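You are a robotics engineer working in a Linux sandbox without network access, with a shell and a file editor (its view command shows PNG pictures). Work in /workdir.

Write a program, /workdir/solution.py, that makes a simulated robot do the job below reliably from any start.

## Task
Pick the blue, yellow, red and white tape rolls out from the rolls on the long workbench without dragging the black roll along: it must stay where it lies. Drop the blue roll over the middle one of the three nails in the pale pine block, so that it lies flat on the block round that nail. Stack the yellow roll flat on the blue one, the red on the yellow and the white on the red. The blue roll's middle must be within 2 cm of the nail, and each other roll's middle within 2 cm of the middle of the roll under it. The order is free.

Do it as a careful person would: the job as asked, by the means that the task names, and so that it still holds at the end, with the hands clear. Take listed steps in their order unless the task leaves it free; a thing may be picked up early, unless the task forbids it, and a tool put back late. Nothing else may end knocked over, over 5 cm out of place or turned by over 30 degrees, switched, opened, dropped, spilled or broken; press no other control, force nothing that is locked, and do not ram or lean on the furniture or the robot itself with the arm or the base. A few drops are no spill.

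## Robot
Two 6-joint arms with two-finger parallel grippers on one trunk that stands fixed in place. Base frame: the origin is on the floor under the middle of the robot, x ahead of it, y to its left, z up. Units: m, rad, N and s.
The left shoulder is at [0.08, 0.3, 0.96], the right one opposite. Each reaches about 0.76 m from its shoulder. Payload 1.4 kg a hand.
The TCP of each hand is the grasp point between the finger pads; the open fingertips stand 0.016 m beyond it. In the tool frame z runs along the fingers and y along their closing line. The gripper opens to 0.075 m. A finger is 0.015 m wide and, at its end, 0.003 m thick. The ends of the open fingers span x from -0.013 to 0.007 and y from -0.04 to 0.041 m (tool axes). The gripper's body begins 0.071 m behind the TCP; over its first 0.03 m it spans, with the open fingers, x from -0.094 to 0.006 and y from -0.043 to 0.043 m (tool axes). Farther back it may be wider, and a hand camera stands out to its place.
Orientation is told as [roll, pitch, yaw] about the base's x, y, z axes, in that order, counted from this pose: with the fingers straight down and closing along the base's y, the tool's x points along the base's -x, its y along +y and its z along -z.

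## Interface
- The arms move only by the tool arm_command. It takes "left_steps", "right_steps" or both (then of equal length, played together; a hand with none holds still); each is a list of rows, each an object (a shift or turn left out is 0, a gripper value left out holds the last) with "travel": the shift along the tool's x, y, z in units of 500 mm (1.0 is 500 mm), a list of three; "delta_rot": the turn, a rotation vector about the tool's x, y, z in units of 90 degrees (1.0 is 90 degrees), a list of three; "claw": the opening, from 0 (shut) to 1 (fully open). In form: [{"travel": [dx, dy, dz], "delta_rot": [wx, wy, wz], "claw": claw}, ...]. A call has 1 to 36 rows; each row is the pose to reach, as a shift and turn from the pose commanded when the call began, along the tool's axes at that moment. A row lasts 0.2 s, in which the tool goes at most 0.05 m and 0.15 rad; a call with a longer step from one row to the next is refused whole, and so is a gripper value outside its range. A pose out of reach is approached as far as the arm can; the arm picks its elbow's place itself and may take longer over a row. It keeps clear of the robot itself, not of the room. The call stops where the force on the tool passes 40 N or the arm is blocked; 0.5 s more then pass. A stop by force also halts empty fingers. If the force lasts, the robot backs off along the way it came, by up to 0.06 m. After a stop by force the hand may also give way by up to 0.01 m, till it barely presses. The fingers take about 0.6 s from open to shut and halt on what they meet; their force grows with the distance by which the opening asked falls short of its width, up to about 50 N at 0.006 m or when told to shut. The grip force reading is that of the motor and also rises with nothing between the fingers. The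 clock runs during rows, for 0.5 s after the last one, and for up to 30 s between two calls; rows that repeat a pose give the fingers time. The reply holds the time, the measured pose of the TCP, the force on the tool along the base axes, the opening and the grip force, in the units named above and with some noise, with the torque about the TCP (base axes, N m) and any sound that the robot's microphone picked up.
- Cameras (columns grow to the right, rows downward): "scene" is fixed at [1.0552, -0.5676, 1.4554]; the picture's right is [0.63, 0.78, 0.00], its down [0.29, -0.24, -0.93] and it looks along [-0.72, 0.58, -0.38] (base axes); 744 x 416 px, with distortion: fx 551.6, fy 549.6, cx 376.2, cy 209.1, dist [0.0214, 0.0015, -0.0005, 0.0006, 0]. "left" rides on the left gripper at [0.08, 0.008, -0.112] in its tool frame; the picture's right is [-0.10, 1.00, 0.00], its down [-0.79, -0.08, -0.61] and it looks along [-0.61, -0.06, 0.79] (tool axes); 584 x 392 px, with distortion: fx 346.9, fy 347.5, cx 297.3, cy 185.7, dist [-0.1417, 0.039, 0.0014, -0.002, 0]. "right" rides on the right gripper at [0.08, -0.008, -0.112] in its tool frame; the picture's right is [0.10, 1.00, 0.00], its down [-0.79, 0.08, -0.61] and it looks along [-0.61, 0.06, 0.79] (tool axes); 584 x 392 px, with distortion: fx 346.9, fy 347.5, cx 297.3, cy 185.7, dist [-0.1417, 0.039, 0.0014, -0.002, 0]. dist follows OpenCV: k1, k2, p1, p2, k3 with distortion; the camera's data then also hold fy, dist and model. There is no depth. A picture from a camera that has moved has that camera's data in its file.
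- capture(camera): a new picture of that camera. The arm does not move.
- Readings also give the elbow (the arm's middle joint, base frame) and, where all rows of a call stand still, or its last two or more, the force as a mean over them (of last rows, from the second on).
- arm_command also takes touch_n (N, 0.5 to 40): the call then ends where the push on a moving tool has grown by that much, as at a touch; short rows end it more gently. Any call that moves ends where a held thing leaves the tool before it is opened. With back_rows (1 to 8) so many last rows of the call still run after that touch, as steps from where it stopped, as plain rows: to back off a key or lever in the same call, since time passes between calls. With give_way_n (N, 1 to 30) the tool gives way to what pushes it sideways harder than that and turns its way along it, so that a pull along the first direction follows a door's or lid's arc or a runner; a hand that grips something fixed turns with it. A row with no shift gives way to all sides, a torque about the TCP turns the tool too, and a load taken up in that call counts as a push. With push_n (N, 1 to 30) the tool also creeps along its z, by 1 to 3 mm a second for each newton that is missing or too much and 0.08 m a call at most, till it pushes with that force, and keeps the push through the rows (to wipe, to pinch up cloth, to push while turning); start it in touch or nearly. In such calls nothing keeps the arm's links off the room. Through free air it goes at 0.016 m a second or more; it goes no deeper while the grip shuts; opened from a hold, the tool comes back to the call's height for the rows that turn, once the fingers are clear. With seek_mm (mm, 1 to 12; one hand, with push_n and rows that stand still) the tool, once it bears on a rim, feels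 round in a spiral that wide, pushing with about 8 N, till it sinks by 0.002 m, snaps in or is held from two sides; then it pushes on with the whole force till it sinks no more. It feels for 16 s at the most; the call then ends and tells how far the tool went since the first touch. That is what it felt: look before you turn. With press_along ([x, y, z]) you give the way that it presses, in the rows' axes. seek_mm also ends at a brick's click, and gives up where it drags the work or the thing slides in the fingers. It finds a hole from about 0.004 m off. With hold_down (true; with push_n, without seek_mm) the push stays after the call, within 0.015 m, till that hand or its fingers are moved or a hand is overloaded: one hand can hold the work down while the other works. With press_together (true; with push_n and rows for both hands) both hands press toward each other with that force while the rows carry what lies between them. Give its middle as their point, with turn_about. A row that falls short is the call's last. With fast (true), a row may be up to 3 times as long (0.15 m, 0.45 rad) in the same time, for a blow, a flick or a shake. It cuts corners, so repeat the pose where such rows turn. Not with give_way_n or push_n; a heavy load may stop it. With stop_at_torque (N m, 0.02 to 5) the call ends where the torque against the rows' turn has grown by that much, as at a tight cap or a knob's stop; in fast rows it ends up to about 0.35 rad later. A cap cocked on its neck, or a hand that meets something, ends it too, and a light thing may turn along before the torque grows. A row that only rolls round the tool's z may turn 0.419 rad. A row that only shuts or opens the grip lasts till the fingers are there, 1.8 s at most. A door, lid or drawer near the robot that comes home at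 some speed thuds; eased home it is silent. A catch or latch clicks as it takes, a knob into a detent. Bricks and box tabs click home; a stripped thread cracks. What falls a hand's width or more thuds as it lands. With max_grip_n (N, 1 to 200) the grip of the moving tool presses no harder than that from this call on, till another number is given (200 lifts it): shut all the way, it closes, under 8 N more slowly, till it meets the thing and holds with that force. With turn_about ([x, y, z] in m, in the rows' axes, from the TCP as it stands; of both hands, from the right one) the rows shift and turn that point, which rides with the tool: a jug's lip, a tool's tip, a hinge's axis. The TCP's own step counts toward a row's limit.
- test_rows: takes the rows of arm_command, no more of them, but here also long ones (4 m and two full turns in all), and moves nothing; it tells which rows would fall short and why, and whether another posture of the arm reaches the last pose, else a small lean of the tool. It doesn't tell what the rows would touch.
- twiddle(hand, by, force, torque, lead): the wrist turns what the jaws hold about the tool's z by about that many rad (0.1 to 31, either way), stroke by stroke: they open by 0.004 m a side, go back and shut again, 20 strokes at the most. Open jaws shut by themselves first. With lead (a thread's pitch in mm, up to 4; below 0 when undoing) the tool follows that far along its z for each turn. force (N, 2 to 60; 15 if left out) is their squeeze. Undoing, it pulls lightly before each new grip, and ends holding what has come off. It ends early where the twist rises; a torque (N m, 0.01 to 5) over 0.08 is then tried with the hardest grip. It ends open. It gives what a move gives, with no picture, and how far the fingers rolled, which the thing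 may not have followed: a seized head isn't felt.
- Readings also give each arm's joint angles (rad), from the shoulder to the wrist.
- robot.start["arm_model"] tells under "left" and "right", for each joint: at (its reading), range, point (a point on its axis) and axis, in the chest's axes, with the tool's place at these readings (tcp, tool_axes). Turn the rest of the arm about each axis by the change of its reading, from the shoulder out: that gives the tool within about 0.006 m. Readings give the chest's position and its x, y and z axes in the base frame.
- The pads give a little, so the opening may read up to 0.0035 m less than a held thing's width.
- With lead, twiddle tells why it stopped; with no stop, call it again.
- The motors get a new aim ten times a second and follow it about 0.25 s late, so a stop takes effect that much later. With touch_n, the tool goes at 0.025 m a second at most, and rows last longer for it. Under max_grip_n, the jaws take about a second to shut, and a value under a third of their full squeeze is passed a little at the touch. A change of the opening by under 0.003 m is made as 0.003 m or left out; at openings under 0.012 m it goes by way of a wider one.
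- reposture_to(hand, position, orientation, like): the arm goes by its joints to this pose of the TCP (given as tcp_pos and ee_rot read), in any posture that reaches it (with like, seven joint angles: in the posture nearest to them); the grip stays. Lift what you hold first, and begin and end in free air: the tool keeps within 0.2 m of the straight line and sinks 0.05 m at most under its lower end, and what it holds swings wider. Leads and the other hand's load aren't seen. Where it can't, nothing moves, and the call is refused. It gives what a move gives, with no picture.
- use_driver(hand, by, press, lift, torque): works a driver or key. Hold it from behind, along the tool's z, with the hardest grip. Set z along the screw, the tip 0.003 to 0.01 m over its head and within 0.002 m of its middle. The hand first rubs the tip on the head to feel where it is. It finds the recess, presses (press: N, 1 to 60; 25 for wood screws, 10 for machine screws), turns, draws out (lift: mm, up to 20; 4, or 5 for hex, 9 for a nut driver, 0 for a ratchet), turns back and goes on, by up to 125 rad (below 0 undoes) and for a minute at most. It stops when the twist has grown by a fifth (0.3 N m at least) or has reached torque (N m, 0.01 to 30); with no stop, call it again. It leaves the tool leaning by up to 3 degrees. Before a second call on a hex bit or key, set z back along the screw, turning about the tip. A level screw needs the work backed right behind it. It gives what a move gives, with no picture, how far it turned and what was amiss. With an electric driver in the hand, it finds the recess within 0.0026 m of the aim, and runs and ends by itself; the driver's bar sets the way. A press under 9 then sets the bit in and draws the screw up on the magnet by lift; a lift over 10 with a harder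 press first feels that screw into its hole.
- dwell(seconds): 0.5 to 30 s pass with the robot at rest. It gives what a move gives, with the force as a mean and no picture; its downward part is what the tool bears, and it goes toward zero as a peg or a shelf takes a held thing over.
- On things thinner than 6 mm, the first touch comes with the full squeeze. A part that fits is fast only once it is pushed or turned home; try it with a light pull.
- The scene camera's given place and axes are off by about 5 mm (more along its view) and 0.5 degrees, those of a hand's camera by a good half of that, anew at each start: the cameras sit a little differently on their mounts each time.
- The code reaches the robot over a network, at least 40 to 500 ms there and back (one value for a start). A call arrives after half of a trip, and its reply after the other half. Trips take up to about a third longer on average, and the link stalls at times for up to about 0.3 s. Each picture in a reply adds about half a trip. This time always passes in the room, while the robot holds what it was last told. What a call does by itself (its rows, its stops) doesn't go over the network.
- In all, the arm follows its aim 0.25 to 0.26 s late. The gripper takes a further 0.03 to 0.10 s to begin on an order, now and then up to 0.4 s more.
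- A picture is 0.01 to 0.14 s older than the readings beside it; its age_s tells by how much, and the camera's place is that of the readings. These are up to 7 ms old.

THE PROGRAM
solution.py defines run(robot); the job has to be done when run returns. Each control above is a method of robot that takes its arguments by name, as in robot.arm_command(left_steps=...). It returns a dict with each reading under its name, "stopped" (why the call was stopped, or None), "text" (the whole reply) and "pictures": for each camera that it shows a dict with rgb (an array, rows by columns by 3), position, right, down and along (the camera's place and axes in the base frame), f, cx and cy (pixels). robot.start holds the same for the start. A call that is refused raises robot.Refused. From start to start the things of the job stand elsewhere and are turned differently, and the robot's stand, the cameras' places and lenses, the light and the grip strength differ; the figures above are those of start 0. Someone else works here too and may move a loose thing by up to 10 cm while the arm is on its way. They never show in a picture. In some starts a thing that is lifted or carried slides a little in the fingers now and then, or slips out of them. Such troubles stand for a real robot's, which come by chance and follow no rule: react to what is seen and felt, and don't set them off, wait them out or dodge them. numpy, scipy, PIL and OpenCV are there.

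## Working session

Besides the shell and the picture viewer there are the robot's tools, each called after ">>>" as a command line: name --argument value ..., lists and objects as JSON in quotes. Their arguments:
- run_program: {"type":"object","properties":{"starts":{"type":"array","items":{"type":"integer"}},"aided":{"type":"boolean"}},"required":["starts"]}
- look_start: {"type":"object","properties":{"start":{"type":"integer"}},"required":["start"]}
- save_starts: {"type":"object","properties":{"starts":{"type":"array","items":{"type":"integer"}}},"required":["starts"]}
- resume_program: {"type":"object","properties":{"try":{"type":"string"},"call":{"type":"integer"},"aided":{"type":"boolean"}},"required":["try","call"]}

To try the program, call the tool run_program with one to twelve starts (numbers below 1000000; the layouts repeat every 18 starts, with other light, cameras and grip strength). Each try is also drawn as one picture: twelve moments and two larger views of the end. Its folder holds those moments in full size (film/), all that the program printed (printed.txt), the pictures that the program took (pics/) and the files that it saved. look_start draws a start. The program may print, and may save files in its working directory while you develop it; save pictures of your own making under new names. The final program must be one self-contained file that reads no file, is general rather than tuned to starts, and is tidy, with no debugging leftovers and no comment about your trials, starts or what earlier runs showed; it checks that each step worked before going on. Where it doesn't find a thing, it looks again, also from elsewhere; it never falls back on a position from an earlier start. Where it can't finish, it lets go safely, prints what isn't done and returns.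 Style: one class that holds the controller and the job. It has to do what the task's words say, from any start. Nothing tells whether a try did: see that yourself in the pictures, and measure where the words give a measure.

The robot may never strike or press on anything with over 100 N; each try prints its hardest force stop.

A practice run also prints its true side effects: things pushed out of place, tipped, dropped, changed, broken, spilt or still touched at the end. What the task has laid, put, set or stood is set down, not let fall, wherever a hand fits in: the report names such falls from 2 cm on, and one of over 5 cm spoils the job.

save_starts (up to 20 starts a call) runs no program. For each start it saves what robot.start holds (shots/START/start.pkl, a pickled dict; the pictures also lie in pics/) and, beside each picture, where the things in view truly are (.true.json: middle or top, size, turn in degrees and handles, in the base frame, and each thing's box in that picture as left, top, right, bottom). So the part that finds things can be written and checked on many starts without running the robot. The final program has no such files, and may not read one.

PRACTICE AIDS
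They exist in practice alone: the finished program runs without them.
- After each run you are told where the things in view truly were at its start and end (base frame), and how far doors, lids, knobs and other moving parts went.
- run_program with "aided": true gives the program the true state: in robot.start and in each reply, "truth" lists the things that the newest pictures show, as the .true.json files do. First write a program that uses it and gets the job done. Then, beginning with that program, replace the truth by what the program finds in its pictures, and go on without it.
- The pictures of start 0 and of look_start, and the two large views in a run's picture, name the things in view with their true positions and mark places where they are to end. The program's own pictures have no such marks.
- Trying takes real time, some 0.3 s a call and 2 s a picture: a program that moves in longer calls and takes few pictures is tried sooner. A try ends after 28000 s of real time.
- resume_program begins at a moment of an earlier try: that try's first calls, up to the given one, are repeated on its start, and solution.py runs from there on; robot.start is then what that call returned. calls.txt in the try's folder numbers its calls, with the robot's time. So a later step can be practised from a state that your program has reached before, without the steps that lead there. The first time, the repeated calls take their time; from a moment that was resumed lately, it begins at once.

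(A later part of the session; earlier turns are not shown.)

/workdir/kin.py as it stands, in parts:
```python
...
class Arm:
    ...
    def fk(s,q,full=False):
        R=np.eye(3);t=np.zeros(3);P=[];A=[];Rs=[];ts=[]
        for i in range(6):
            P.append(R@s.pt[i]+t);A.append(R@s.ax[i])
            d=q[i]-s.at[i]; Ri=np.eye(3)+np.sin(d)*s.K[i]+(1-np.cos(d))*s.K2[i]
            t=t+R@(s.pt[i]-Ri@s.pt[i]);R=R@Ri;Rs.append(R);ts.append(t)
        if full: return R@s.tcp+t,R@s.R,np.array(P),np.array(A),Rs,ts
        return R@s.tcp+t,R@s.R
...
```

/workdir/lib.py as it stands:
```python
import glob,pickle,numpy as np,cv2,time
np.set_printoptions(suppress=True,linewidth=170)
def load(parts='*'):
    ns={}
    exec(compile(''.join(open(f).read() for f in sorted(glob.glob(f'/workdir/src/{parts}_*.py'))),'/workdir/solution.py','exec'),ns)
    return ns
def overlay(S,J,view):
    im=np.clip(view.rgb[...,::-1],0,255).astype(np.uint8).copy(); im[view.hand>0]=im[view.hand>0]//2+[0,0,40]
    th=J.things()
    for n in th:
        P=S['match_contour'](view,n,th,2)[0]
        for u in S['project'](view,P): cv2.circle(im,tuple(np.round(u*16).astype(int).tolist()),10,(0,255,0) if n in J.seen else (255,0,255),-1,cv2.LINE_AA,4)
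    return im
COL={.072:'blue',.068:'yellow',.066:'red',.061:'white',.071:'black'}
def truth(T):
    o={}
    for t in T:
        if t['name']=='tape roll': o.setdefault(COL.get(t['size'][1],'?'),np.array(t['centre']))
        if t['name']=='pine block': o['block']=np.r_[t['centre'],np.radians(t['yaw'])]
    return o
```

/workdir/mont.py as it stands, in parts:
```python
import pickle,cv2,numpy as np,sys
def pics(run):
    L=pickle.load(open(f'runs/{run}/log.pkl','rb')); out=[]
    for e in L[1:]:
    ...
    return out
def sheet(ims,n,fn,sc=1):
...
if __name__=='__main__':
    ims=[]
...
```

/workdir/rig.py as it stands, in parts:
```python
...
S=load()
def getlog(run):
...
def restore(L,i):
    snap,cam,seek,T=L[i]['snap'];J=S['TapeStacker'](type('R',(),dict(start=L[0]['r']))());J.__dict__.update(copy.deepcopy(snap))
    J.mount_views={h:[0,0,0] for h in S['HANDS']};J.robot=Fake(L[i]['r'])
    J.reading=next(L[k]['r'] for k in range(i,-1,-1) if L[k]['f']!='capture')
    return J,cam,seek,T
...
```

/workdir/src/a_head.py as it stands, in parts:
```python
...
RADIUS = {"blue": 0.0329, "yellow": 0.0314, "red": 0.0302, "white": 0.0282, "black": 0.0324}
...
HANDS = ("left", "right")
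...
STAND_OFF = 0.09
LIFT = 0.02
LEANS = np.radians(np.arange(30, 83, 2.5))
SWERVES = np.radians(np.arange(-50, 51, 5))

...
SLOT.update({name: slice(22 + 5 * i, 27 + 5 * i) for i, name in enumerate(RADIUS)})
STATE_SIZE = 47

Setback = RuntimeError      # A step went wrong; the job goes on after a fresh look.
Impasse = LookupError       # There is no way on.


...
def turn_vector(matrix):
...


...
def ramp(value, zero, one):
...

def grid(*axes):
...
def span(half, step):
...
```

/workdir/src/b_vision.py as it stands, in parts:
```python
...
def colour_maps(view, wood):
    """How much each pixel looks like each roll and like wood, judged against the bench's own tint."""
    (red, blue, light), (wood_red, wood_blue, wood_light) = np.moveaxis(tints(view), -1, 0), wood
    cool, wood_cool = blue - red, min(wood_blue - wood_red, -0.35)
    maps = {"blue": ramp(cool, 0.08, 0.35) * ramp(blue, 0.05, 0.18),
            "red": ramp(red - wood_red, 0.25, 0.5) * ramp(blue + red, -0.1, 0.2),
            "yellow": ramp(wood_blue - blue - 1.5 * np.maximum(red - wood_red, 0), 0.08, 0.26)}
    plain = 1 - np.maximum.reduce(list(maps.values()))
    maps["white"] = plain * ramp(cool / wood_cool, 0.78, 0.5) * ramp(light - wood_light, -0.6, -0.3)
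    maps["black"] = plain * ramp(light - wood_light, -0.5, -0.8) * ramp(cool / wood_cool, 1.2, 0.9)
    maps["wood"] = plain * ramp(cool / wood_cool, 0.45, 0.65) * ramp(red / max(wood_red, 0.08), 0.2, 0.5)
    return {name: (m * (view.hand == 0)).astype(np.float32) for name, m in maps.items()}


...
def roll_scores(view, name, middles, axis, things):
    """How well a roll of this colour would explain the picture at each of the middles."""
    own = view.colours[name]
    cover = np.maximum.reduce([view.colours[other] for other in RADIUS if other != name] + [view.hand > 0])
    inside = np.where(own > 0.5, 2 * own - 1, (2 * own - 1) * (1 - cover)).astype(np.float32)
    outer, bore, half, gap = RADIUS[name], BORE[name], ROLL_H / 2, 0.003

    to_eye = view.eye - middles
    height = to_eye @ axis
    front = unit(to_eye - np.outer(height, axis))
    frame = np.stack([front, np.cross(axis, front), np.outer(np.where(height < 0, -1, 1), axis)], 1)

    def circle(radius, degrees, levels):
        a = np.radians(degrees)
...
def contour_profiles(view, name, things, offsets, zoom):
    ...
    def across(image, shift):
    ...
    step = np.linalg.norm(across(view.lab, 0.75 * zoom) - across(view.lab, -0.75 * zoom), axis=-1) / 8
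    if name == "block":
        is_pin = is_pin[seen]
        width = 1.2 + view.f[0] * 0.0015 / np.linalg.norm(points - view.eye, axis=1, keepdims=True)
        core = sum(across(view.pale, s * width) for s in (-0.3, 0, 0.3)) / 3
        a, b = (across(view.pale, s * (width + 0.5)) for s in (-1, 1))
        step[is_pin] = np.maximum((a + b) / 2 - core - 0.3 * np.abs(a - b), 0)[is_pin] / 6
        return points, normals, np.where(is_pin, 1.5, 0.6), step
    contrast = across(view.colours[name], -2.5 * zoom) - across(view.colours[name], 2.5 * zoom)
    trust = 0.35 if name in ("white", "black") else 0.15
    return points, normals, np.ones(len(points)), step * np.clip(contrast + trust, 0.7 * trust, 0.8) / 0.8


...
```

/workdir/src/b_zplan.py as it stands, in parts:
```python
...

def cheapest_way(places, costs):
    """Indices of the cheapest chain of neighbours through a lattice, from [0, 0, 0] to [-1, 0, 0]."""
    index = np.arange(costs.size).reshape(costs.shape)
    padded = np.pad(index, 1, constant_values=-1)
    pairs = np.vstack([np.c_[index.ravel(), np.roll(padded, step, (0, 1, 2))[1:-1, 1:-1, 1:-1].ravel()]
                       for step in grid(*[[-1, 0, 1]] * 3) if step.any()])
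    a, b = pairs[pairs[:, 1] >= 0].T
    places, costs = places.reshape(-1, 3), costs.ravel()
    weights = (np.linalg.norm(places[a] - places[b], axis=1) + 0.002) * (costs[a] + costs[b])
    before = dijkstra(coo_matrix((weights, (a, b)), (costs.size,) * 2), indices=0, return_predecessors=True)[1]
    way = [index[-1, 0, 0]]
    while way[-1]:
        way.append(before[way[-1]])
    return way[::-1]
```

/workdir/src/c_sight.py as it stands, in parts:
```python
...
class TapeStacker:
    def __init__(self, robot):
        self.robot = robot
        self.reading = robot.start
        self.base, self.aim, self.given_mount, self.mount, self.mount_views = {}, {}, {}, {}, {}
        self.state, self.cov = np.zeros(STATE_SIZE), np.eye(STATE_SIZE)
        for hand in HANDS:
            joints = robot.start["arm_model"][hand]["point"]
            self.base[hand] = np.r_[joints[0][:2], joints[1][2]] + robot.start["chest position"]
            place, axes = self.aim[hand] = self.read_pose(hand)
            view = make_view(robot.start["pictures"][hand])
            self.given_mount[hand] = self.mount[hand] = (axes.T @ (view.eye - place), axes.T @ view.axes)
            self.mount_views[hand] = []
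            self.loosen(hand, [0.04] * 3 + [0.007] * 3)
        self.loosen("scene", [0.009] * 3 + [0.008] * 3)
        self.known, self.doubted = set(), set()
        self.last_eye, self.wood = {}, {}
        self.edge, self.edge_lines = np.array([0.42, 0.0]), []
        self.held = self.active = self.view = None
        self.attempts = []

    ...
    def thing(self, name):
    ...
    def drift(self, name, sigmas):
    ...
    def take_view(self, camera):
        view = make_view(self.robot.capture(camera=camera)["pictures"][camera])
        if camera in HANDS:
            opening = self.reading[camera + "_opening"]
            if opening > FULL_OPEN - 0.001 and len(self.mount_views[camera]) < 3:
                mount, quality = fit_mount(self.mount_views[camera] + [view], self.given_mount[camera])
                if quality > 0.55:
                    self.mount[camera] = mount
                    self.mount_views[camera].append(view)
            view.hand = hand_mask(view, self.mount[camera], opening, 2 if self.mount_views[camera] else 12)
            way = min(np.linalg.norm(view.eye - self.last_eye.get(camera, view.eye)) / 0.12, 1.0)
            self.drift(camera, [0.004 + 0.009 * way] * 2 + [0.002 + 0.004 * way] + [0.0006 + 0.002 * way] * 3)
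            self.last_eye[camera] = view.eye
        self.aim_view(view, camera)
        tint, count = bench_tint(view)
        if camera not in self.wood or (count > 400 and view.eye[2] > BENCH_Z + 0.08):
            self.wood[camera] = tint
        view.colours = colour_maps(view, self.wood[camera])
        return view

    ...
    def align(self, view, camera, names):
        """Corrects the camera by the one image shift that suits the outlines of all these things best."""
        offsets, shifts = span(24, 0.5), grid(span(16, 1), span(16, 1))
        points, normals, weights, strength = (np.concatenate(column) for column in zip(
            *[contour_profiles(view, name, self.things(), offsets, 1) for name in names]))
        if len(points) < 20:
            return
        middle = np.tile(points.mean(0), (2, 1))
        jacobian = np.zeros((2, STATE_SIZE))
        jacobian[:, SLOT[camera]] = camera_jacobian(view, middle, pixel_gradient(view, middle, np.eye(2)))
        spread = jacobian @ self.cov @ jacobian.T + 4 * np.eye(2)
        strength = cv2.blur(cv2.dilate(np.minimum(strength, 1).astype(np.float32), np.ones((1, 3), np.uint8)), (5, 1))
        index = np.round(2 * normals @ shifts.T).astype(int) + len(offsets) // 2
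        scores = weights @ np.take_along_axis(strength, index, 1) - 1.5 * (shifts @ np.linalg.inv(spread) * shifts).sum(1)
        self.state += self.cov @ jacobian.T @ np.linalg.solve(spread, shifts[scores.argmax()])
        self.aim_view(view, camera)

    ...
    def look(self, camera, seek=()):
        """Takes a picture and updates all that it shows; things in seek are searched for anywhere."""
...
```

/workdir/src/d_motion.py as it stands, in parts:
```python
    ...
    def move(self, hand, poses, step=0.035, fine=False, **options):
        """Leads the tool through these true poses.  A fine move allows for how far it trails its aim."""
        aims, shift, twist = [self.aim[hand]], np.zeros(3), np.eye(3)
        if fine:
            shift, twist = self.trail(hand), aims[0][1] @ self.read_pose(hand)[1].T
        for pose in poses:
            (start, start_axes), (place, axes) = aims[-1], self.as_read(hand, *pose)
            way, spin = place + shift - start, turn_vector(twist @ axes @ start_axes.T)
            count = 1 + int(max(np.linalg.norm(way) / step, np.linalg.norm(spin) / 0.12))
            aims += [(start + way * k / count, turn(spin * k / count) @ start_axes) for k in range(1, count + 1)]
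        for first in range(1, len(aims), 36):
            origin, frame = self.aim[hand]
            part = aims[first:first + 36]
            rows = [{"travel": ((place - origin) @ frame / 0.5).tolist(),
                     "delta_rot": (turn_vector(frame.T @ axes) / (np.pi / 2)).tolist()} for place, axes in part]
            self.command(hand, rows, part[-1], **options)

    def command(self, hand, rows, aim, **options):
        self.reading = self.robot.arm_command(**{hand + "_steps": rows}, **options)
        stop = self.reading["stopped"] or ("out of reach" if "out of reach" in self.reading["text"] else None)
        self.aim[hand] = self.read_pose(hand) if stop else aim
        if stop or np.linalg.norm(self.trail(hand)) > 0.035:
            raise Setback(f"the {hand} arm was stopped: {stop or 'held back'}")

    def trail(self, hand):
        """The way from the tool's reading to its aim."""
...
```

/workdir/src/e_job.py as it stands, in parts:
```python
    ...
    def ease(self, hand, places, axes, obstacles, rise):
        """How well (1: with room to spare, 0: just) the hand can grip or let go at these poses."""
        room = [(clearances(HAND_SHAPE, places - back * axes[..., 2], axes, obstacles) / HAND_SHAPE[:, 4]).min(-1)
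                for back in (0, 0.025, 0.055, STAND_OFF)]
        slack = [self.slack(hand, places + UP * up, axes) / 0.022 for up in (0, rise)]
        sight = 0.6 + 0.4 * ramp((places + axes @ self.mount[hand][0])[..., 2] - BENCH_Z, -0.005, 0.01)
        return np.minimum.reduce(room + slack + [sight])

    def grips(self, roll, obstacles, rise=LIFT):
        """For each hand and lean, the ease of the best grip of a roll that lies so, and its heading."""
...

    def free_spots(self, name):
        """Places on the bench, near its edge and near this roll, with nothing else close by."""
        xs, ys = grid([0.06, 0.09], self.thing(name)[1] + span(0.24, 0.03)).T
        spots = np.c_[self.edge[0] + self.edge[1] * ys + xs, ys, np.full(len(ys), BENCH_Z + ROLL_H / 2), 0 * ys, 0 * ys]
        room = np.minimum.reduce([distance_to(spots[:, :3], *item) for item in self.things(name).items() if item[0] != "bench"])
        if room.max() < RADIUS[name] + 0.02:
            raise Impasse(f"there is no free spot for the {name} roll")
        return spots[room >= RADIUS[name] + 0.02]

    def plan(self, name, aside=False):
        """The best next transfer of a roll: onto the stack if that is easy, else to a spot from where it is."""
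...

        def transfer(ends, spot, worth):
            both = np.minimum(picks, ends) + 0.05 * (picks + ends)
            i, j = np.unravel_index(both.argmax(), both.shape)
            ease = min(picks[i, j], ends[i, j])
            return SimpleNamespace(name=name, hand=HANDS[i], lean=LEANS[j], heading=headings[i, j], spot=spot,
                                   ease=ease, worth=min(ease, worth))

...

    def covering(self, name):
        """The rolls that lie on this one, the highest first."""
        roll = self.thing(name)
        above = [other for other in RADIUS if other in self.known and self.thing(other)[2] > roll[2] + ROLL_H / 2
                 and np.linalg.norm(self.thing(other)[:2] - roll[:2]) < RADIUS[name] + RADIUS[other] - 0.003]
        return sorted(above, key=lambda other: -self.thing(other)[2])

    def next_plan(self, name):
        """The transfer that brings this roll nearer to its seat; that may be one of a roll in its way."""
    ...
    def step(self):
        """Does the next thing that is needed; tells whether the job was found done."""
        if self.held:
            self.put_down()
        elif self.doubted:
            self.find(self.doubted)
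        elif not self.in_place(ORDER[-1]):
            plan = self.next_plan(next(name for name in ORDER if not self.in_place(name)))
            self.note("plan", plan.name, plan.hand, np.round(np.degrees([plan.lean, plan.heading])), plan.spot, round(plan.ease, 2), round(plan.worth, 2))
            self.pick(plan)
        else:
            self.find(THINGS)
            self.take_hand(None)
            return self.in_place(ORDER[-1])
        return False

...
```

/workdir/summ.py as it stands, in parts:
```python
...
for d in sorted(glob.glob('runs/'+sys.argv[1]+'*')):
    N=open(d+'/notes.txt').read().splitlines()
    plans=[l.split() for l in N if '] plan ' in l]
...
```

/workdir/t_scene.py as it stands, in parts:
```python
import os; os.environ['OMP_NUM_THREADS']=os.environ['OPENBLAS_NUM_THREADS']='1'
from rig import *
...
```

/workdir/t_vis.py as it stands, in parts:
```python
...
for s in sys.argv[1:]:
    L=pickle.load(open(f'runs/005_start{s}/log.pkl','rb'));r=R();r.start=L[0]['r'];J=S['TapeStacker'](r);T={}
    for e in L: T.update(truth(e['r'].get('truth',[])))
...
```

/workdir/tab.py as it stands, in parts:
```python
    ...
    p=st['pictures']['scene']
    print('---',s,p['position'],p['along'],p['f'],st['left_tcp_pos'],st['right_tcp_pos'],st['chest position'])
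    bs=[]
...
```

View /workdir/pics/m.png

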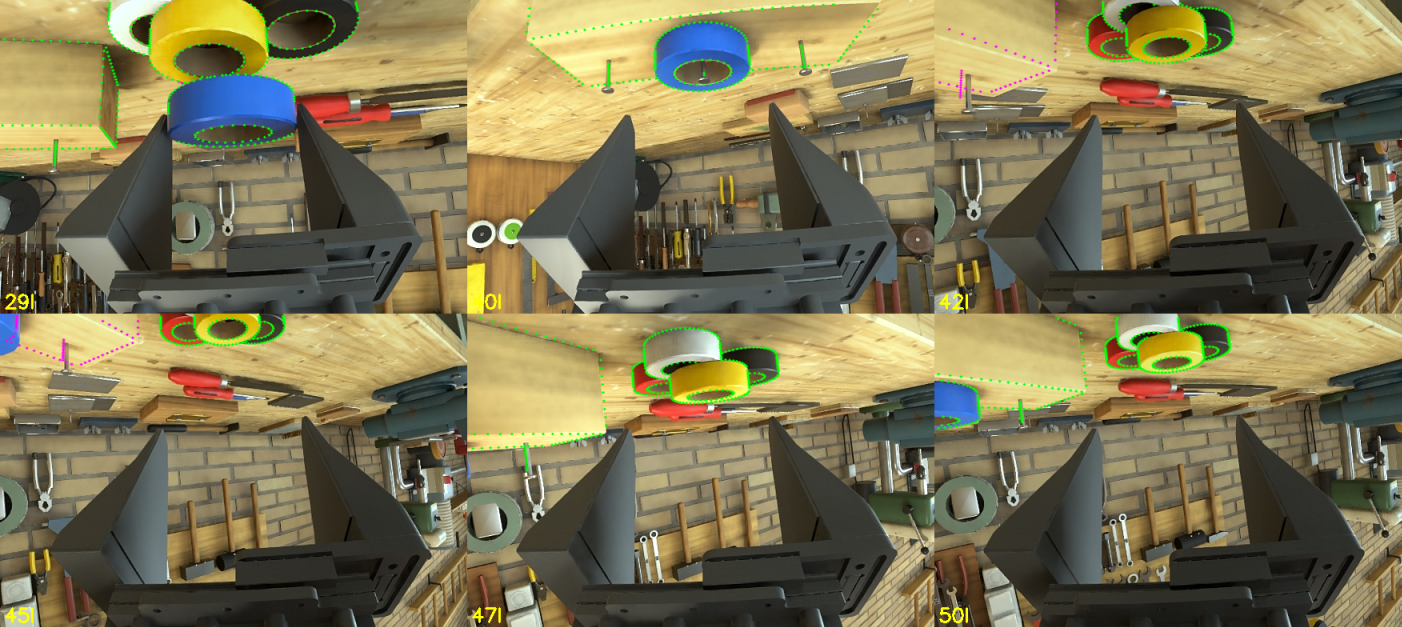

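```bash
cd /workdir && python3 show.py 014_start8116 87,89,94,96,100,102 0.8; python3 - <<'E'
from rig import *
np.set_printoptions(suppress=True,linewidth=200,precision=4)
for run,idx in (('014_start8116',(62,87,89,96,100,102)),('014_start9010',(29,32,40,42,45,47,50))):
    L=getlog(run)
    for i in idx:
        if 'snap' not in L[i]: continue
        J,cam,seek,T=restore(L,i);a=J.thing(cam);J.look(cam,seek);b=J.thing(cam)
        print(i,cam,np.round(np.degrees(a[:3]),1),np.round(a[3:]*1e3),'->',np.round(np.degrees(b[:3]),1),np.round(b[3:]*1e3),'q',np.round(J.reading[cam+'_joint angles'],2),J.thing('yellow')[:3],J.thing('blue')[:3])
E
```

```text
87 left [ 1.9 -0.2  2.4] [-7.  3. -1.] -> [ 1.8 -0.   2.3] [-7.  2. -1.] q [0.22 0.22 0.   1.81 0.1  1.52 0.01] [ 0.6087 -0.166   1.0184] [ 0.61   -0.1645  0.9995]
89 left [ 1.8 -0.   2.3] [-7.  2. -1.] -> [ 2.  -0.2  2.4] [-7.  2. -1.] q [ 0.22  0.16  0.    2.49 -0.99  1.52  0.03] [ 0.6087 -0.1665  1.0184] [ 0.61   -0.1651  0.9995]
96 left [ 2.  -0.1  2.4] [-7.  2. -1.] -> [ 2.  -0.1  2.4] [-7.  2. -1.] q [ 0.22  0.48  0.    2.13 -0.95  1.52  0.04] [ 0.6086 -0.1665  1.0184] [ 0.61   -0.1651  0.9995]
100 left [ 2.  -0.1  2.4] [-7.  2. -1.] -> [ 2.  -0.1  2.4] [-7.  2. -1.] q [ 0.22  0.44  0.    2.11 -0.86  1.52  0.04] [ 0.6086 -0.1665  1.0184] [ 0.61   -0.1651  0.9995]
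102 left [ 2.  -0.1  2.4] [-7.  2. -1.] -> [ 2.2 -0.4  2.5] [ 0.  3. -5.] q [ 0.67  0.91  0.    0.87 -0.11  1.52  0.04] [ 0.6077 -0.1687  1.0183] [ 0.6086 -0.1672  0.9995]
29 left [3.7 0.5 2.4] [-9. -3.  2.] -> [3.6 0.5 2.4] [-8. -4.  2.] q [0.1  0.33 0.   1.45 0.56 1.51 0.02] [0.5469 0.2284 0.9592] [0.5534 0.2377 0.9988]
32 left [3.6 0.5 2.4] [-8. -4.  2.] -> [4.  1.1 2.6] [-5.  2.  0.] q [0.47 0.65 0.   0.8  0.88 1.51 0.02] [0.5483 0.2315 0.9592] [0.5546 0.0401 1.0389]
40 left [3.9 1.2 2.7] [-7.  4. -2.] -> [3.6 0.9 2.6] [-6.  1. -1.] q [0.48 0.48 0.   1.02 0.85 1.51 0.02] [0.5474 0.2311 0.9591] [0.5511 0.0328 0.9989]
42 left [3.6 0.9 2.6] [-6.  1. -1.] -> [1.2 1.2 2.6] [-9.  2.  2.] q [0.45 0.4  0.   1.19 1.09 2.3  1.  ] [0.5455 0.2301 0.9551] [0.5485 0.0323 0.9994]
45 left [1.2 1.2 2.6] [-9.  2.  2.] -> [0.1 1.6 2.8] [-6.  6.  2.] q [0.55 0.44 0.   0.92 1.4  2.34 1.13] [0.5474 0.2335 0.9555] [0.5507 0.0355 0.9995]
47 left [0.1 1.6 2.8] [-6.  6.  2.] -> [0.2 0.3 3.6] [-11.   2.  -3.] q [0.5  0.28 0.   1.56 0.73 2.37 0.89] [0.5464 0.2298 0.9552] [0.5495 0.0328 0.9995]
50 left [0.2 0.3 3.6] [-11.   2.  -3.] -> [-0.8  0.5  4. ] [-8.  6. -3.] q [0.62 0.25 0.   1.42 1.02 2.44 1.04] [0.5478 0.2326 0.9557] [0.5508 0.0355 1.0008]
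```

View /workdir/pics/m.png

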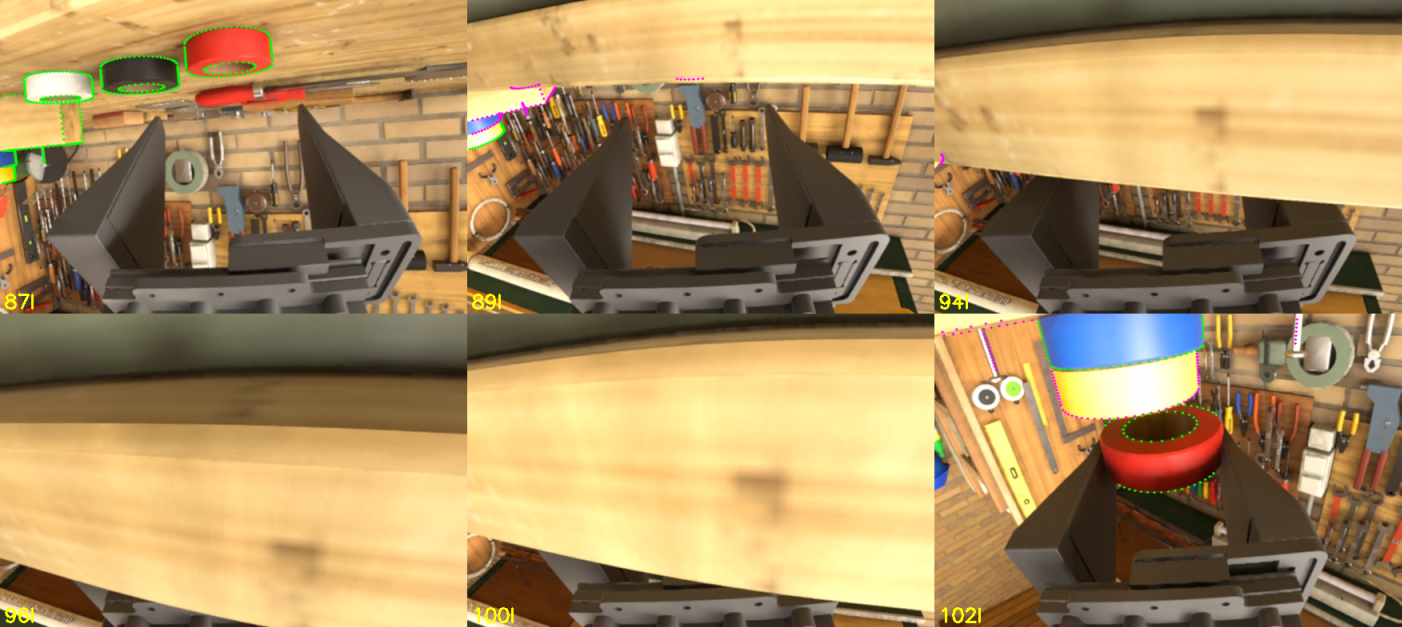

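```bash
cd /workdir && python3 - <<'E'
from rig import *
np.set_printoptions(suppress=True,linewidth=200,precision=4)
L=getlog('014_start8116')
for i in (104,105):
    r=L[i]['r'];print(i,r['stopped'],'|',' '.join(l for l in r['text'].splitlines() if not l.startswith(('left_','right_','chest')))[:700],r['left_tcp_pos'],r['left_joint angles'])
print(L[104]['r'].keys())
im=L[102]['r']['pictures']['left']['rgb']
print(im[100,130:280:14].tolist());print(im[120,150:280:14].tolist())
import collections
c=collections.Counter()
for d in glob.glob('runs/0[01]*/log.pkl'):
    if d<'runs/005': continue
    try: L=pickle.load(open(d,'rb'))
    except Exception: continue
    for e in L[1:]:
        for l in e['r']['text'].splitlines():
            if not l.startswith(('left_','right_','chest','time')): c[__import__('re').sub(r'[-\d.]+','#',l)[:260]]+=1
for k,v in c.most_common(20): print(v,k)
E
```

```text
104 None | time: 127.0 left hand out of reach, approached as far as the arm can: row 13 (row 13: the arm is stretched; short by 0.017 m and 0.0 rad) left joints allow a turn about the tool's z of: [0.349, -1.92] [0.5455, -0.278, 1.0461] [0.904, 1.257, 0.0, 0.335, 0.007, 1.728, 0.054]
105 None | time: 128.2 left joints allow a turn about the tool's z of: [2.094, -1.92] [0.54, -0.2728, 1.0149] [0.906, 1.18, 0.0, 0.527, -0.023, 1.728, 0.054]
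dict_keys(['stopped', 'text', 'time', 'left_tcp_pos', 'left_ee_rot', 'left_wrist_force', 'left_ft_torque', 'left_opening', 'left_gripper_force', 'left_joint angles', 'left_elbow', 'left hand out of reach, approached as far as the arm can', 'right_tcp_pos', 'right_ee_rot', 'right_wrist_force', 'right_ft_torque', 'right_opening', 'right_gripper_force', 'right_joint angles', 'right_elbow', "left joints allow a turn about the tool's z of", 'chest position', 'chest axes', 'pictures'])
[[252, 198, 91], [168, 136, 107], [255, 211, 51], [255, 255, 99], [254, 255, 145], [255, 255, 176], [255, 255, 208], [255, 255, 220], [254, 254, 239], [255, 255, 255], [254, 254, 254]]
[[161, 132, 105], [253, 209, 44], [255, 255, 95], [255, 255, 137], [255, 255, 171], [254, 254, 200], [255, 255, 222], [255, 254, 240], [255, 255, 255], [255, 255, 226]]
2594 taken
2124 left joints allow a turn about the tool's z of: [#, #]
2002 right joints allow a turn about the tool's z of: [#, #]
19 left hand out of reach, approached as far as the arm can: row # (row #: the arm is stretched; short by # m and # rad)
1 stopped in row # (left hand): the held thing left the tool; the commanded pose is now the measured one
```

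```bash
cd /workdir && cat > t_d2.py <<'E'
from rig import *
np.set_printoptions(suppress=True,linewidth=200,precision=2)
from scipy.spatial.transform import Rotation as Ro
rows=[];sl=[];per={}
for d in sorted(glob.glob('runs/01[234]*/log.pkl')):
    L=pickle.load(open(d,'rb'));last={};rd=L[0]['r'];ho=None
    for i,e in enumerate(L):
        if e['f']!='capture': rd=e['r'];continue
        if 'dbg' not in e or 'snap' not in e: continue
        c=e['snap'][1]
        if c=='scene': continue
        v=S['make_view'](e['r']['pictures'][c]);held=e['snap'][0]['held']
        if held:
            if ho is not None: sl.append((np.linalg.norm(held.offset-ho[0])*1e3,np.degrees(np.linalg.norm(held.axis-ho[1])),d[5:-8],i))
            ho=(held.offset.copy(),held.axis.copy())
        else: ho=None
        if len(e['dbg']['seen']-({held.name} if held else set()))<2: continue
        w=Ro.from_matrix(v.read_axes.T@e['dbg']['axes']).as_rotvec();t=e['dbg']['eye']-v.read_eye;q=np.array(rd[c+'_joint angles'])
        per.setdefault((d,c),[]).append((i,q,v.read_eye,v.read_axes,w,t))
        if c in last:
            w0,t0,v0,q0=last[c];rows.append([np.linalg.norm(v.read_eye-v0.read_eye),np.linalg.norm(Ro.from_matrix(v.read_axes.T@v0.read_axes).as_rotvec()),abs(q-q0)[5],*np.degrees(w-w0),*(t-t0)*1e3])
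        last[c]=(w,t,v,q)
R=np.array(rows);pickle.dump(per,open('per.pkl','wb'))
for a,b in((0,.02),(.02,.06),(.06,.12),(.12,1)):
    for c,d in((0,.05),(.05,.2),(.2,.5),(.5,3)):
        X=R[(R[:,0]>=a)&(R[:,0]<b)&(R[:,1]>=c)&(R[:,1]<d)]
        if len(X)>3: print(a,b,c,d,len(X),np.sqrt((X[:,3:]**2).mean(0)),abs(X[:,3:]).max(0))
for c,d in((0,.1),(.1,.3),(.3,.6),(.6,3)):
    X=R[(R[:,2]>=c)&(R[:,2]<d)&(R[:,0]>.06)];print('q5',c,d,len(X),np.sqrt((X[:,3:]**2).mean(0)),abs(X[:,3:]).max(0))
print(sorted(sl,reverse=True)[:5]);print(sorted(sl,key=lambda x:-x[1])[:5])
E
python3 t_d2.py; sed -n 1,40p kin.py; python3 -c "
import pickle;s=pickle.load(open('/workdir/shots/0/start.pkl','rb'));print(s['arm_model']['left'])"
```

```text
0 0.02 0 0.05 207 [0.12 0.14 0.07 0.68 0.9  0.4 ] [0.74 0.6  0.33 2.38 3.63 1.58]
0 0.02 0.05 0.2 4 [0.15 0.04 0.04 0.38 0.62 0.31] [0.25 0.06 0.06 0.53 0.97 0.46]
0.02 0.06 0 0.05 584 [0.14 0.18 0.08 1.   1.26 0.53] [0.62 1.12 0.52 5.12 5.69 2.28]
0.02 0.06 0.05 0.2 22 [0.2  0.27 0.2  1.87 1.9  0.91] [0.57 0.84 0.58 4.45 3.82 3.94]
0.02 0.06 0.2 0.5 15 [0.24 0.45 0.14 1.29 3.3  1.4 ] [0.55 0.82 0.26 2.93 5.79 2.61]
0.02 0.06 0.5 3 4 [1.89 0.51 0.46 3.43 5.67 1.84] [ 2.65  0.71  0.87  4.07 10.19  2.95]
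0.06 0.12 0 0.05 25 [0.34 0.18 0.15 1.11 1.37 0.57] [1.12 0.45 0.43 2.63 4.07 0.92]
0.06 0.12 0.05 0.2 30 [0.21 0.43 0.26 2.42 2.98 1.52] [0.45 1.34 0.85 7.29 6.47 5.25]
0.06 0.12 0.2 0.5 84 [0.31 0.52 0.25 2.16 3.24 1.79] [ 1.09  1.43  1.02  5.68 10.56  4.75]
0.06 0.12 0.5 3 15 [0.86 0.65 0.56 2.84 4.75 0.99] [2.22 1.71 1.5  5.56 8.7  1.77]
0.12 1 0 0.05 5 [0.39 0.21 0.31 1.38 3.   1.48] [0.49 0.43 0.45 2.28 4.36 2.23]
0.12 1 0.05 0.2 30 [0.31 0.43 0.34 2.59 3.69 2.08] [ 0.84  1.75  1.18  8.01 10.72  3.81]
0.12 1 0.2 0.5 165 [0.55 0.51 0.36 3.39 4.   2.34] [ 2.65  1.7   1.51 16.96 13.64  7.39]
0.12 1 0.5 3 37 [0.9  0.57 0.68 2.91 5.07 3.17] [2.85 1.57 2.01 7.87 9.98 9.46]
q5 0 0.1 292 [0.35 0.48 0.21 2.77 3.35 2.03] [ 1.77  1.71  1.02 16.96 10.56  7.39]
q5 0.1 0.3 34 [0.31 0.56 0.37 2.32 3.83 1.57] [ 0.66  1.75  1.18  5.23 10.72  4.28]
q5 0.3 0.6 40 [0.79 0.48 0.6  2.82 4.68 2.55] [ 2.61  1.57  1.33  8.01 13.54  6.16]
q5 0.6 3 25 [1.3  0.55 0.97 3.96 6.07 3.08] [ 2.85  0.99  2.01  8.04 13.64  9.46]
[(np.float64(16.985355851886474), np.float64(6.530224990492118), '012_start5', 112), (np.float64(6.233841886277256), np.float64(0.3393328010011089), '012_start15', 29), (np.float64(5.393757136911205), np.float64(0.36791011600999934), '012_start17', 29), (np.float64(5.240704789146297), np.float64(0.22370119999670332), '014_start250000', 52), (np.float64(4.9515243564148825), np.float64(3.83768913934064), '012_start5', 87)]
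[(np.float64(16.985355851886474), np.float64(6.530224990492118), '012_start5', 112), (np.float64(3.9947372000838954), np.float64(4.264827166896706), '012_start2', 108), (np.float64(4.9515243564148825), np.float64(3.83768913934064), '012_start5', 87), (np.float64(2.1788069541749993), np.float64(3.58830354624914), '012_start8', 29), (np.float64(1.7914222939195277), np.float64(3.526444859675068), '012_start8', 99)]
import numpy as np
from scipy.spatial.transform import Rotation as Rot
R0=np.diag([-1.,1,-1])
def rotv(v): return Rot.from_rotvec(v).as_matrix()
def tool_rot(yaw,tilt,roll=0.):
    return rotv([0,0,yaw])@rotv([0,-tilt,0])@R0@rotv([0,0,roll])
def read_rot(rpy): return Rot.from_euler('xyz',rpy).as_matrix()@R0
def skew(a): return np.array([[0,-a[2],a[1]],[a[2],0,-a[0]],[-a[1],a[0],0]])
class Arm:
    def __init__(s,m,chest):
        k=[0,1,3,4,5,6]
        s.at=np.array(m['at'])[k]; s.rng=np.array(m['range'])[k]
        s.pt=np.array(m['point'])[k]+chest; s.ax=np.array(m['axis'])[k]; s.ax/=np.linalg.norm(s.ax,axis=1)[:,None]
        s.tcp=np.array(m['tcp'])+chest; u,_,v=np.linalg.svd(np.array(m['tool_axes']).T); s.R=u@v
        s.K=[skew(a) for a in s.ax]; s.K2=[K@K for K in s.K]
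    def fk(s,q,full=False):
        R=np.eye(3);t=np.zeros(3);P=[];A=[];Rs=[];ts=[]
        for i in range(6):
            P.append(R@s.pt[i]+t);A.append(R@s.ax[i])
            d=q[i]-s.at[i]; Ri=np.eye(3)+np.sin(d)*s.K[i]+(1-np.cos(d))*s.K2[i]
            t=t+R@(s.pt[i]-Ri@s.pt[i]);R=R@Ri;Rs.append(R);ts.append(t)
        if full: return R@s.tcp+t,R@s.R,np.array(P),np.array(A),Rs,ts
        return R@s.tcp+t,R@s.R
    def ik(s,p,Rt,q=None,it=60):
        q=s.at.copy() if q is None else np.array(q,float)
        for _ in range(it):
            t,R,P,A,_,_=s.fk(q,True)
            e=np.r_[p-t,0.2*Rot.from_matrix(Rt@R.T).as_rotvec()]
            if np.linalg.norm(e)<1e-4: break
            J=np.vstack([np.cross(A,t-P).T,0.2*A.T])
            dq=np.linalg.solve(J.T@J+1e-4*np.eye(6),J.T@e)
            dq*=min(1,0.4/np.abs(dq).max())
            q=np.clip(q+dq,s.rng[:,0],s.rng[:,1])
        return q,np.linalg.norm(e)
{'at': [0.00506, 0.13125, 0.0, 2.0546, 0.96342, 1.57621, -0.00454], 'range': [[-2.58309, 3.01942], [-1.53589, 2.05949], [0.0, 0.0], [0.03491, 3.05433], [-1.53589, 1.53589], [0.03491, 3.10669], [-2.05949, 2.05949]], 'point': [[0.06, 0.3, -0.0409], [0.08, 0.2999, 0.0], [0.08, 0.2999, 0.0], [0.1145, 0.2997, 0.2617], [0.3493, 0.2985, 0.1694], [0.3882, 0.2983, 0.0951], [0.3484, 0.2987, 0.0601]], 'axis': [[0.0, 0.0, -1.0], [0.0051, 1.0, 0.0], [0.0, 0.0, 0.0], [0.0051, 1.0, 0.0], [0.0051, 1.0, 0.0], [1.0, -0.0051, -0.0077], [0.0077, -0.0054, 1.0]], 'slides': [False, False, False, False, False, False, False], 'tcp': [0.3034, 0.2998, -0.0706], 'tool_axes': [[-0.9999, 0.0096, 0.0078], [0.0096, 0.9999, 0.0053], [-0.0077, 0.0054, -1.0]]}
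```

```bash
cd /workdir && cat > t_d3.py <<'E'
import pickle,numpy as np
from kin import *
np.set_printoptions(suppress=True,linewidth=200,precision=2)
per=pickle.load(open('per.pkl','rb'));st=pickle.load(open('shots/0/start.pkl','rb'))
A={h:Arm(st['arm_model'][h],np.array(st['chest position'])) for h in('left','right')}
def jac(h,q,eye,axes):
    _,_,P,X,_,_=A[h].fk(q[[0,1,3,4,5,6]],True);return np.vstack([(X@axes).T,np.cross(X,eye-P).T])
def run(sj,drift):
    out=[];D=[]
    for (d,h),X in per.items():
        x=np.zeros(6);C=np.diag(np.square(sj))+1e-12*np.eye(6);prev=None
        J=jac(h,*X[0][1:4]);e=np.r_[X[0][4],X[0][5]];N=np.diag(np.square([.008]*3+[.005]*3));K=C@J.T@np.linalg.inv(J@C@J.T+N);x=K@e;C=C-K@J@C
        for a,b in zip(X[:-1],X[1:]):
            dJ=jac(h,*b[1:4])-jac(h,*a[1:4]);de=np.r_[b[4]-a[4],b[5]-a[5]];r=de-dJ@x
            out.append(np.r_[np.linalg.norm(b[2]-a[2]),abs(b[1]-a[1])[5],np.degrees(r[:3]),r[3:]*1e3]);N=np.diag(np.square([.007]*3+[.004]*3))*drift
            K=C@dJ.T@np.linalg.inv(dJ@C@dJ.T+N);x=x+K@r;C=C-K@dJ@C
        D.append(np.degrees(x))
    return np.array(out),np.array(D)
for sj in([0]*6,[.02]*6,[.01,.01,.01,.03,.03,.03],[.005,.01,.01,.04,.03,.03]):
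    R,D=run(sj,1);print(sj,'mean',D.mean(0),'sd',D.std(0))
    for c,d in((0,.1),(.1,.3),(.3,.6),(.6,3)):
        X=R[(R[:,1]>=c)&(R[:,1]<d)&(R[:,0]>.06)];print('   q5',c,d,len(X),np.sqrt((X[:,2:]**2).mean(0)),abs(X[:,2:]).max(0))
E
python3 t_d3.py
```

```text
[0, 0, 0, 0, 0, 0] mean [-0.  0.  0.  0.  0. -0.] sd [0. 0. 0. 0. 0. 0.]
   q5 0 0.1 292 [0.35 0.48 0.21 2.77 3.35 2.03] [ 1.77  1.71  1.02 16.96 10.56  7.39]
   q5 0.1 0.3 34 [0.31 0.56 0.37 2.32 3.83 1.57] [ 0.66  1.75  1.18  5.23 10.72  4.28]
   q5 0.3 0.6 40 [0.79 0.48 0.6  2.82 4.68 2.55] [ 2.61  1.57  1.33  8.01 13.54  6.16]
   q5 0.6 3 25 [1.3  0.55 0.97 3.96 6.07 3.08] [ 2.85  0.99  2.01  8.04 13.64  9.46]
[0.02, 0.02, 0.02, 0.02, 0.02, 0.02] mean [-0.07 -0.04  0.07  0.29  0.21 -0.22] sd [0.39 0.37 0.55 0.82 0.84 1.38]
   q5 0 0.1 292 [0.35 0.48 0.24 2.56 3.13 1.94] [ 1.77  1.69  1.39 14.46 11.29  6.25]
   q5 0.1 0.3 34 [0.31 0.56 0.3  2.22 3.38 1.41] [0.81 1.79 1.07 5.89 9.97 2.93]
   q5 0.3 0.6 40 [0.59 0.45 0.46 3.17 4.07 2.2 ] [ 1.65  1.55  1.28  6.94 11.01  5.14]
   q5 0.6 3 25 [0.67 0.51 0.65 3.93 4.63 2.83] [ 1.67  1.03  1.56  8.17 10.07  8.64]
[0.01, 0.01, 0.01, 0.03, 0.03, 0.03] mean [-0.06 -0.02  0.01  0.35  0.23 -0.22] sd [0.27 0.25 0.21 1.12 0.87 1.58]
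   q5 0 0.1 292 [0.35 0.48 0.23 2.43 3.02 1.84] [ 1.77  1.68  1.18 14.27 10.95  5.46]
   q5 0.1 0.3 34 [0.31 0.56 0.3  2.11 3.35 1.33] [0.81 1.79 1.08 5.74 9.82 2.57]
   q5 0.3 0.6 40 [0.59 0.45 0.47 3.08 4.02 2.21] [ 1.64  1.55  1.33  7.09 11.1   5.31]
   q5 0.6 3 25 [0.67 0.51 0.65 3.78 4.49 2.87] [ 1.66  1.03  1.57  7.68 10.36  8.85]
[0.005, 0.01, 0.01, 0.04, 0.03, 0.03] mean [-0.03 -0.02  0.01  0.36  0.24 -0.21] sd [0.14 0.24 0.19 1.18 0.85 1.6 ]
   q5 0 0.1 292 [0.35 0.48 0.22 2.46 2.99 1.83] [ 1.77  1.68  1.1  14.65 10.7   5.45]
   q5 0.1 0.3 34 [0.31 0.56 0.3  2.03 3.3  1.33] [0.82 1.79 1.08 5.5  9.82 2.58]
   q5 0.3 0.6 40 [0.59 0.46 0.48 3.05 3.99 2.2 ] [ 1.65  1.55  1.35  7.42 10.9   5.29]
   q5 0.6 3 25 [0.67 0.5  0.66 3.66 4.41 2.87] [ 1.62  1.02  1.6   7.19 10.    8.8 ]
```

```bash
cd /workdir && python3 - <<'E'
def sub(p,a,b,n=1):
    s=open(p).read();assert s.count(a)>=1,(p,a);open(p,'w').write(s.replace(a,b) if n==0 else s.replace(a,b,n))
# glare
sub('src/b_vision.py','''    maps["wood"] = plain''','''    maps["glare"] = ramp(view.rgb[..., :2].min(-1), 240, 252)
    maps["wood"] = plain''')
sub('src/b_vision.py','''"""How much each pixel looks like each roll and like wood, judged against the bench's own tint."""''','''"""How much each pixel looks like each roll, like wood or like glare, judged against the bench's own tint."""''')
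sub('src/b_vision.py','''    contrast = across(view.colours[name], -2.5 * zoom) - across(view.colours[name], 2.5 * zoom)
''','''    own = view.colours[name]
    inner = np.maximum(own, view.colours["glare"]) if name == "yellow" else own
    contrast = across(inner, -2.5 * zoom) - across(own, 2.5 * zoom)
''')
# drift
sub('src/c_sight.py','''            way = min(np.linalg.norm(view.eye - self.last_eye.get(camera, view.eye)) / 0.12, 1.0)
            self.drift(camera, [0.004 + 0.009 * way] * 2 + [0.002 + 0.004 * way] + [0.0006 + 0.002 * way] * 3)
            self.last_eye[camera] = view.eye
''','''            last_eye, last_axes = self.last_view.get(camera, (view.eye, view.axes))
            way = min(np.linalg.norm(view.eye - last_eye) / 0.12, 1.0)
            swing = min(np.linalg.norm(turn_vector(view.axes @ last_axes.T)), 1.2)
            self.drift(camera, DRIFT @ [1, way, swing])
            self.last_view[camera] = view.eye, view.axes
''')
sub('src/c_sight.py','self.last_eye, self.wood','self.last_view, self.wood')
sub('src/a_head.py','''STATE_SIZE = 47
''','''STATE_SIZE = 47

# How a hand camera's pose error wanders between pictures: anyway, over a long way, and per radian of swing.
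DRIFT = np.array([[4, 4, 18], [4, 8, 2], [2, 3, 10], [0.6, 2, 1], [0.6, 2, 2], [0.6, 1.5, 1]]) / 1000
''')
sub('src/c_sight.py','offsets, shifts = span(24, 0.5), grid(span(16, 1), span(16, 1))','offsets, shifts = span(36, 0.5), grid(span(24, 1), span(24, 1))')
# command
sub('src/d_motion.py','''        stop = self.reading["stopped"] or ("out of reach" if "out of reach" in self.reading["text"] else None)
''','''        stop = self.reading["stopped"]
        if not stop and "out of reach" in self.reading["text"]:
            self.reading, stop = self.robot.dwell(seconds=2), "out of reach"
''')
sub('src/d_motion.py','''        if fine:
''','''        if fine and np.linalg.norm(self.trail(hand)) < 0.025:
''')
# planner
sub('src/b_zplan.py','''def cheapest_way(''','''def risk(ease):
    """What it costs to work with this ease (1: with room to spare, 0: just)."""
    return (1 - ease) ** 2 + 4 * np.maximum(0.4 - ease, 0)


def cheapest_way(''')
s=open('src/e_job.py').read()
a=s.index('        def transfer(ends');b=s.index('    def covering')
s=s[:a]+'''        def transfer(ends, spot, later):
            costs = risk(picks) + risk(ends)
            i, j = np.unravel_index(costs.argmin(), costs.shape)
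            return SimpleNamespace(name=name, hand=HANDS[i], lean=LEANS[j], heading=headings[i, j], spot=spot,
                                   ease=min(picks[i, j], ends[i, j]), cost=costs[i, j] + later)

        options = [] if aside else [transfer(puts, None, 0)]
        if aside or options[0].cost > risk(picks.max()) + RELAY_COST:
            for spot in self.free_spots(name, 0.27):
                there = self.grips(spot, obstacles)[0]
                detour = RELAY_COST + 0.2 * np.linalg.norm(spot[:3] - self.thing(name)[:3])
                options.append(transfer(there, spot, detour + (risk(there) + risk(puts)).min()))
        if not options:
            raise Impasse(f"there is no free spot for the {name} roll")
        return min(options, key=lambda option: option.cost)

'''+s[b:]
s=s.replace('def free_spots(self, name):','def free_spots(self, name, spread):').replace('span(0.24, 0.03)','span(spread, 0.03)')
s=s.replace('''        if room.max() < RADIUS[name] + 0.02:
            raise Impasse(f"there is no free spot for the {name} roll")
''','')
s=s.replace('sight = 0.6 + 0.4 *','sight = 0.5 + 0.5 *').replace('round(plan.worth, 2)','round(plan.cost, 2)')
open('src/e_job.py','w').write(s)
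sub('src/a_head.py','LIFT = 0.02\n','LIFT = 0.02\nRELAY_COST = 0.08\n')
E
sed -i 's/J.mount_views=/J.last_view={c:(e,J.read_pose(c)[1]) for c,e in J.__dict__.pop("last_eye",{}).items()} if "last_eye" in snap else J.last_view\n    J.mount_views=/' rig.py
cat > t_p2.py <<'E'
import os; os.environ['OMP_NUM_THREADS']=os.environ['OPENBLAS_NUM_THREADS']='1'
from rig import *
from multiprocessing import Pool
import re
def go(d):
    L=pickle.load(open(d+'/log.pkl','rb'));out=[]
    for l in open(d+'/notes.txt'):
        if '] plan ' not in l: continue
        i=int(l[1:l.index(']')]);n=l.split()[2]
        k=next(k for k in range(i+1,len(L)) if 'snap' in L[k]);J,cam,seek,T=restore(L,k);J.attempts=[]
        p=J.next_plan(n);w=re.findall(r'-?[\d.]+',l[l.index(']'):])
        out.append('%s%s%s/%s%s>%s%s%.0f/%.2f%s'%(n[0],l.split()[3][0].upper(),w[0],w[-2],'' if 'None' in l else '*%.2f'%float(w[3]),p.name[0],p.hand[0].upper(),np.degrees(p.lean),p.ease,'' if p.spot is None else '*%.2f'%p.spot[1]))
    return d.split('start')[1]+' '+'  '.join(o for o in out if o[0] in sys.argv[2])
print('\n'.join(Pool(2).map(go,sorted(glob.glob('runs/'+sys.argv[1]+'*')),1)))
E
./build.sh dev; python3 t_p2.py 014 yrw
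```

```text
10031 yL70./0.62>yR63/0.61  rL50./0.61*0.21>rL50/0.61*0.21  rL75./0.54>rL75/0.44  wL53./0.76*0.05>wL53/0.76*0.05  wR55./0.94>wR55/0.94
11010 yR53./0.93>yR53/0.93  rL40./0.99*0.21>rL40/0.99*0.21  rL63./0.75>rL60/0.75  wL42./0.94*0.05>wL42/0.94*0.05  wR55./0.92>wR55/0.92
250000 yR55./0.96>yR55/0.96  rL53./0.45*0.17>rL53/0.46*0.17  rR65./0.56>rR65/0.46  wR55./0.98>wR55/0.98
4016 yR60./0.95>yR60/0.95  rL50./0.66*-0.03>rL50/0.66*-0.03  rR53./0.97>rR53/0.97  wR53./0.98>wR55/0.98
5017 yR53./0.98>yR53/0.98  rL42./0.94*-0.02>rL42/0.94*-0.02  rR48./0.97>rR48/0.97  wR48./0.99>wR48/0.99
54321 yR58./0.97>yR58/0.97  rL40./0.99*0.27>rL40/0.99*0.27  rL60./0.74>rL58/0.73  wL42./0.93*0.11>wL42/0.93*0.11  wR53./0.93>wR53/0.93
6006 yL60./0.92>yL60/0.92  rL42./1.0*0.21>rL42/1.00*0.21  rL63./0.72>rL63/0.66  wL38./0.94*0.05>wL38/0.94*0.05  wR50./0.94>wR50/0.94
7007 yR60./0.63>yR60/0.63  rL53./0.66*0.22>rL53/0.66*0.22  rL75./0.54>rL75/0.44  wL50./0.77*0.06>wL50/0.77*0.06  wR55./0.93>wR55/0.93
777 yL45./0.92>yL45/0.92  rL40./0.98*0.37>rL40/0.98*0.37  rL48./0.98>rL48/0.98  wL50./0.99>wL50/0.99
8116 yR58./0.96>yR58/0.96  rL53./0.54*0.17>rL53/0.55*0.17  rL82./0.53>rL82/0.43
9010 yL45./0.91>yL45/0.91  yL55./0.9>yL48/0.90  yL65./0.96>yL48/0.99  rL38./0.97*0.37>rL48/0.70  rL48./0.99>rL48/0.99  wL50./0.94>wL50/0.94
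99999 yR53./0.98>yR53/0.98  rL42./0.92*-0.02>rL42/0.92*-0.02  rL65./0.55>rL48/0.99*-0.02  wR45./1.0>wR45/1.00
```

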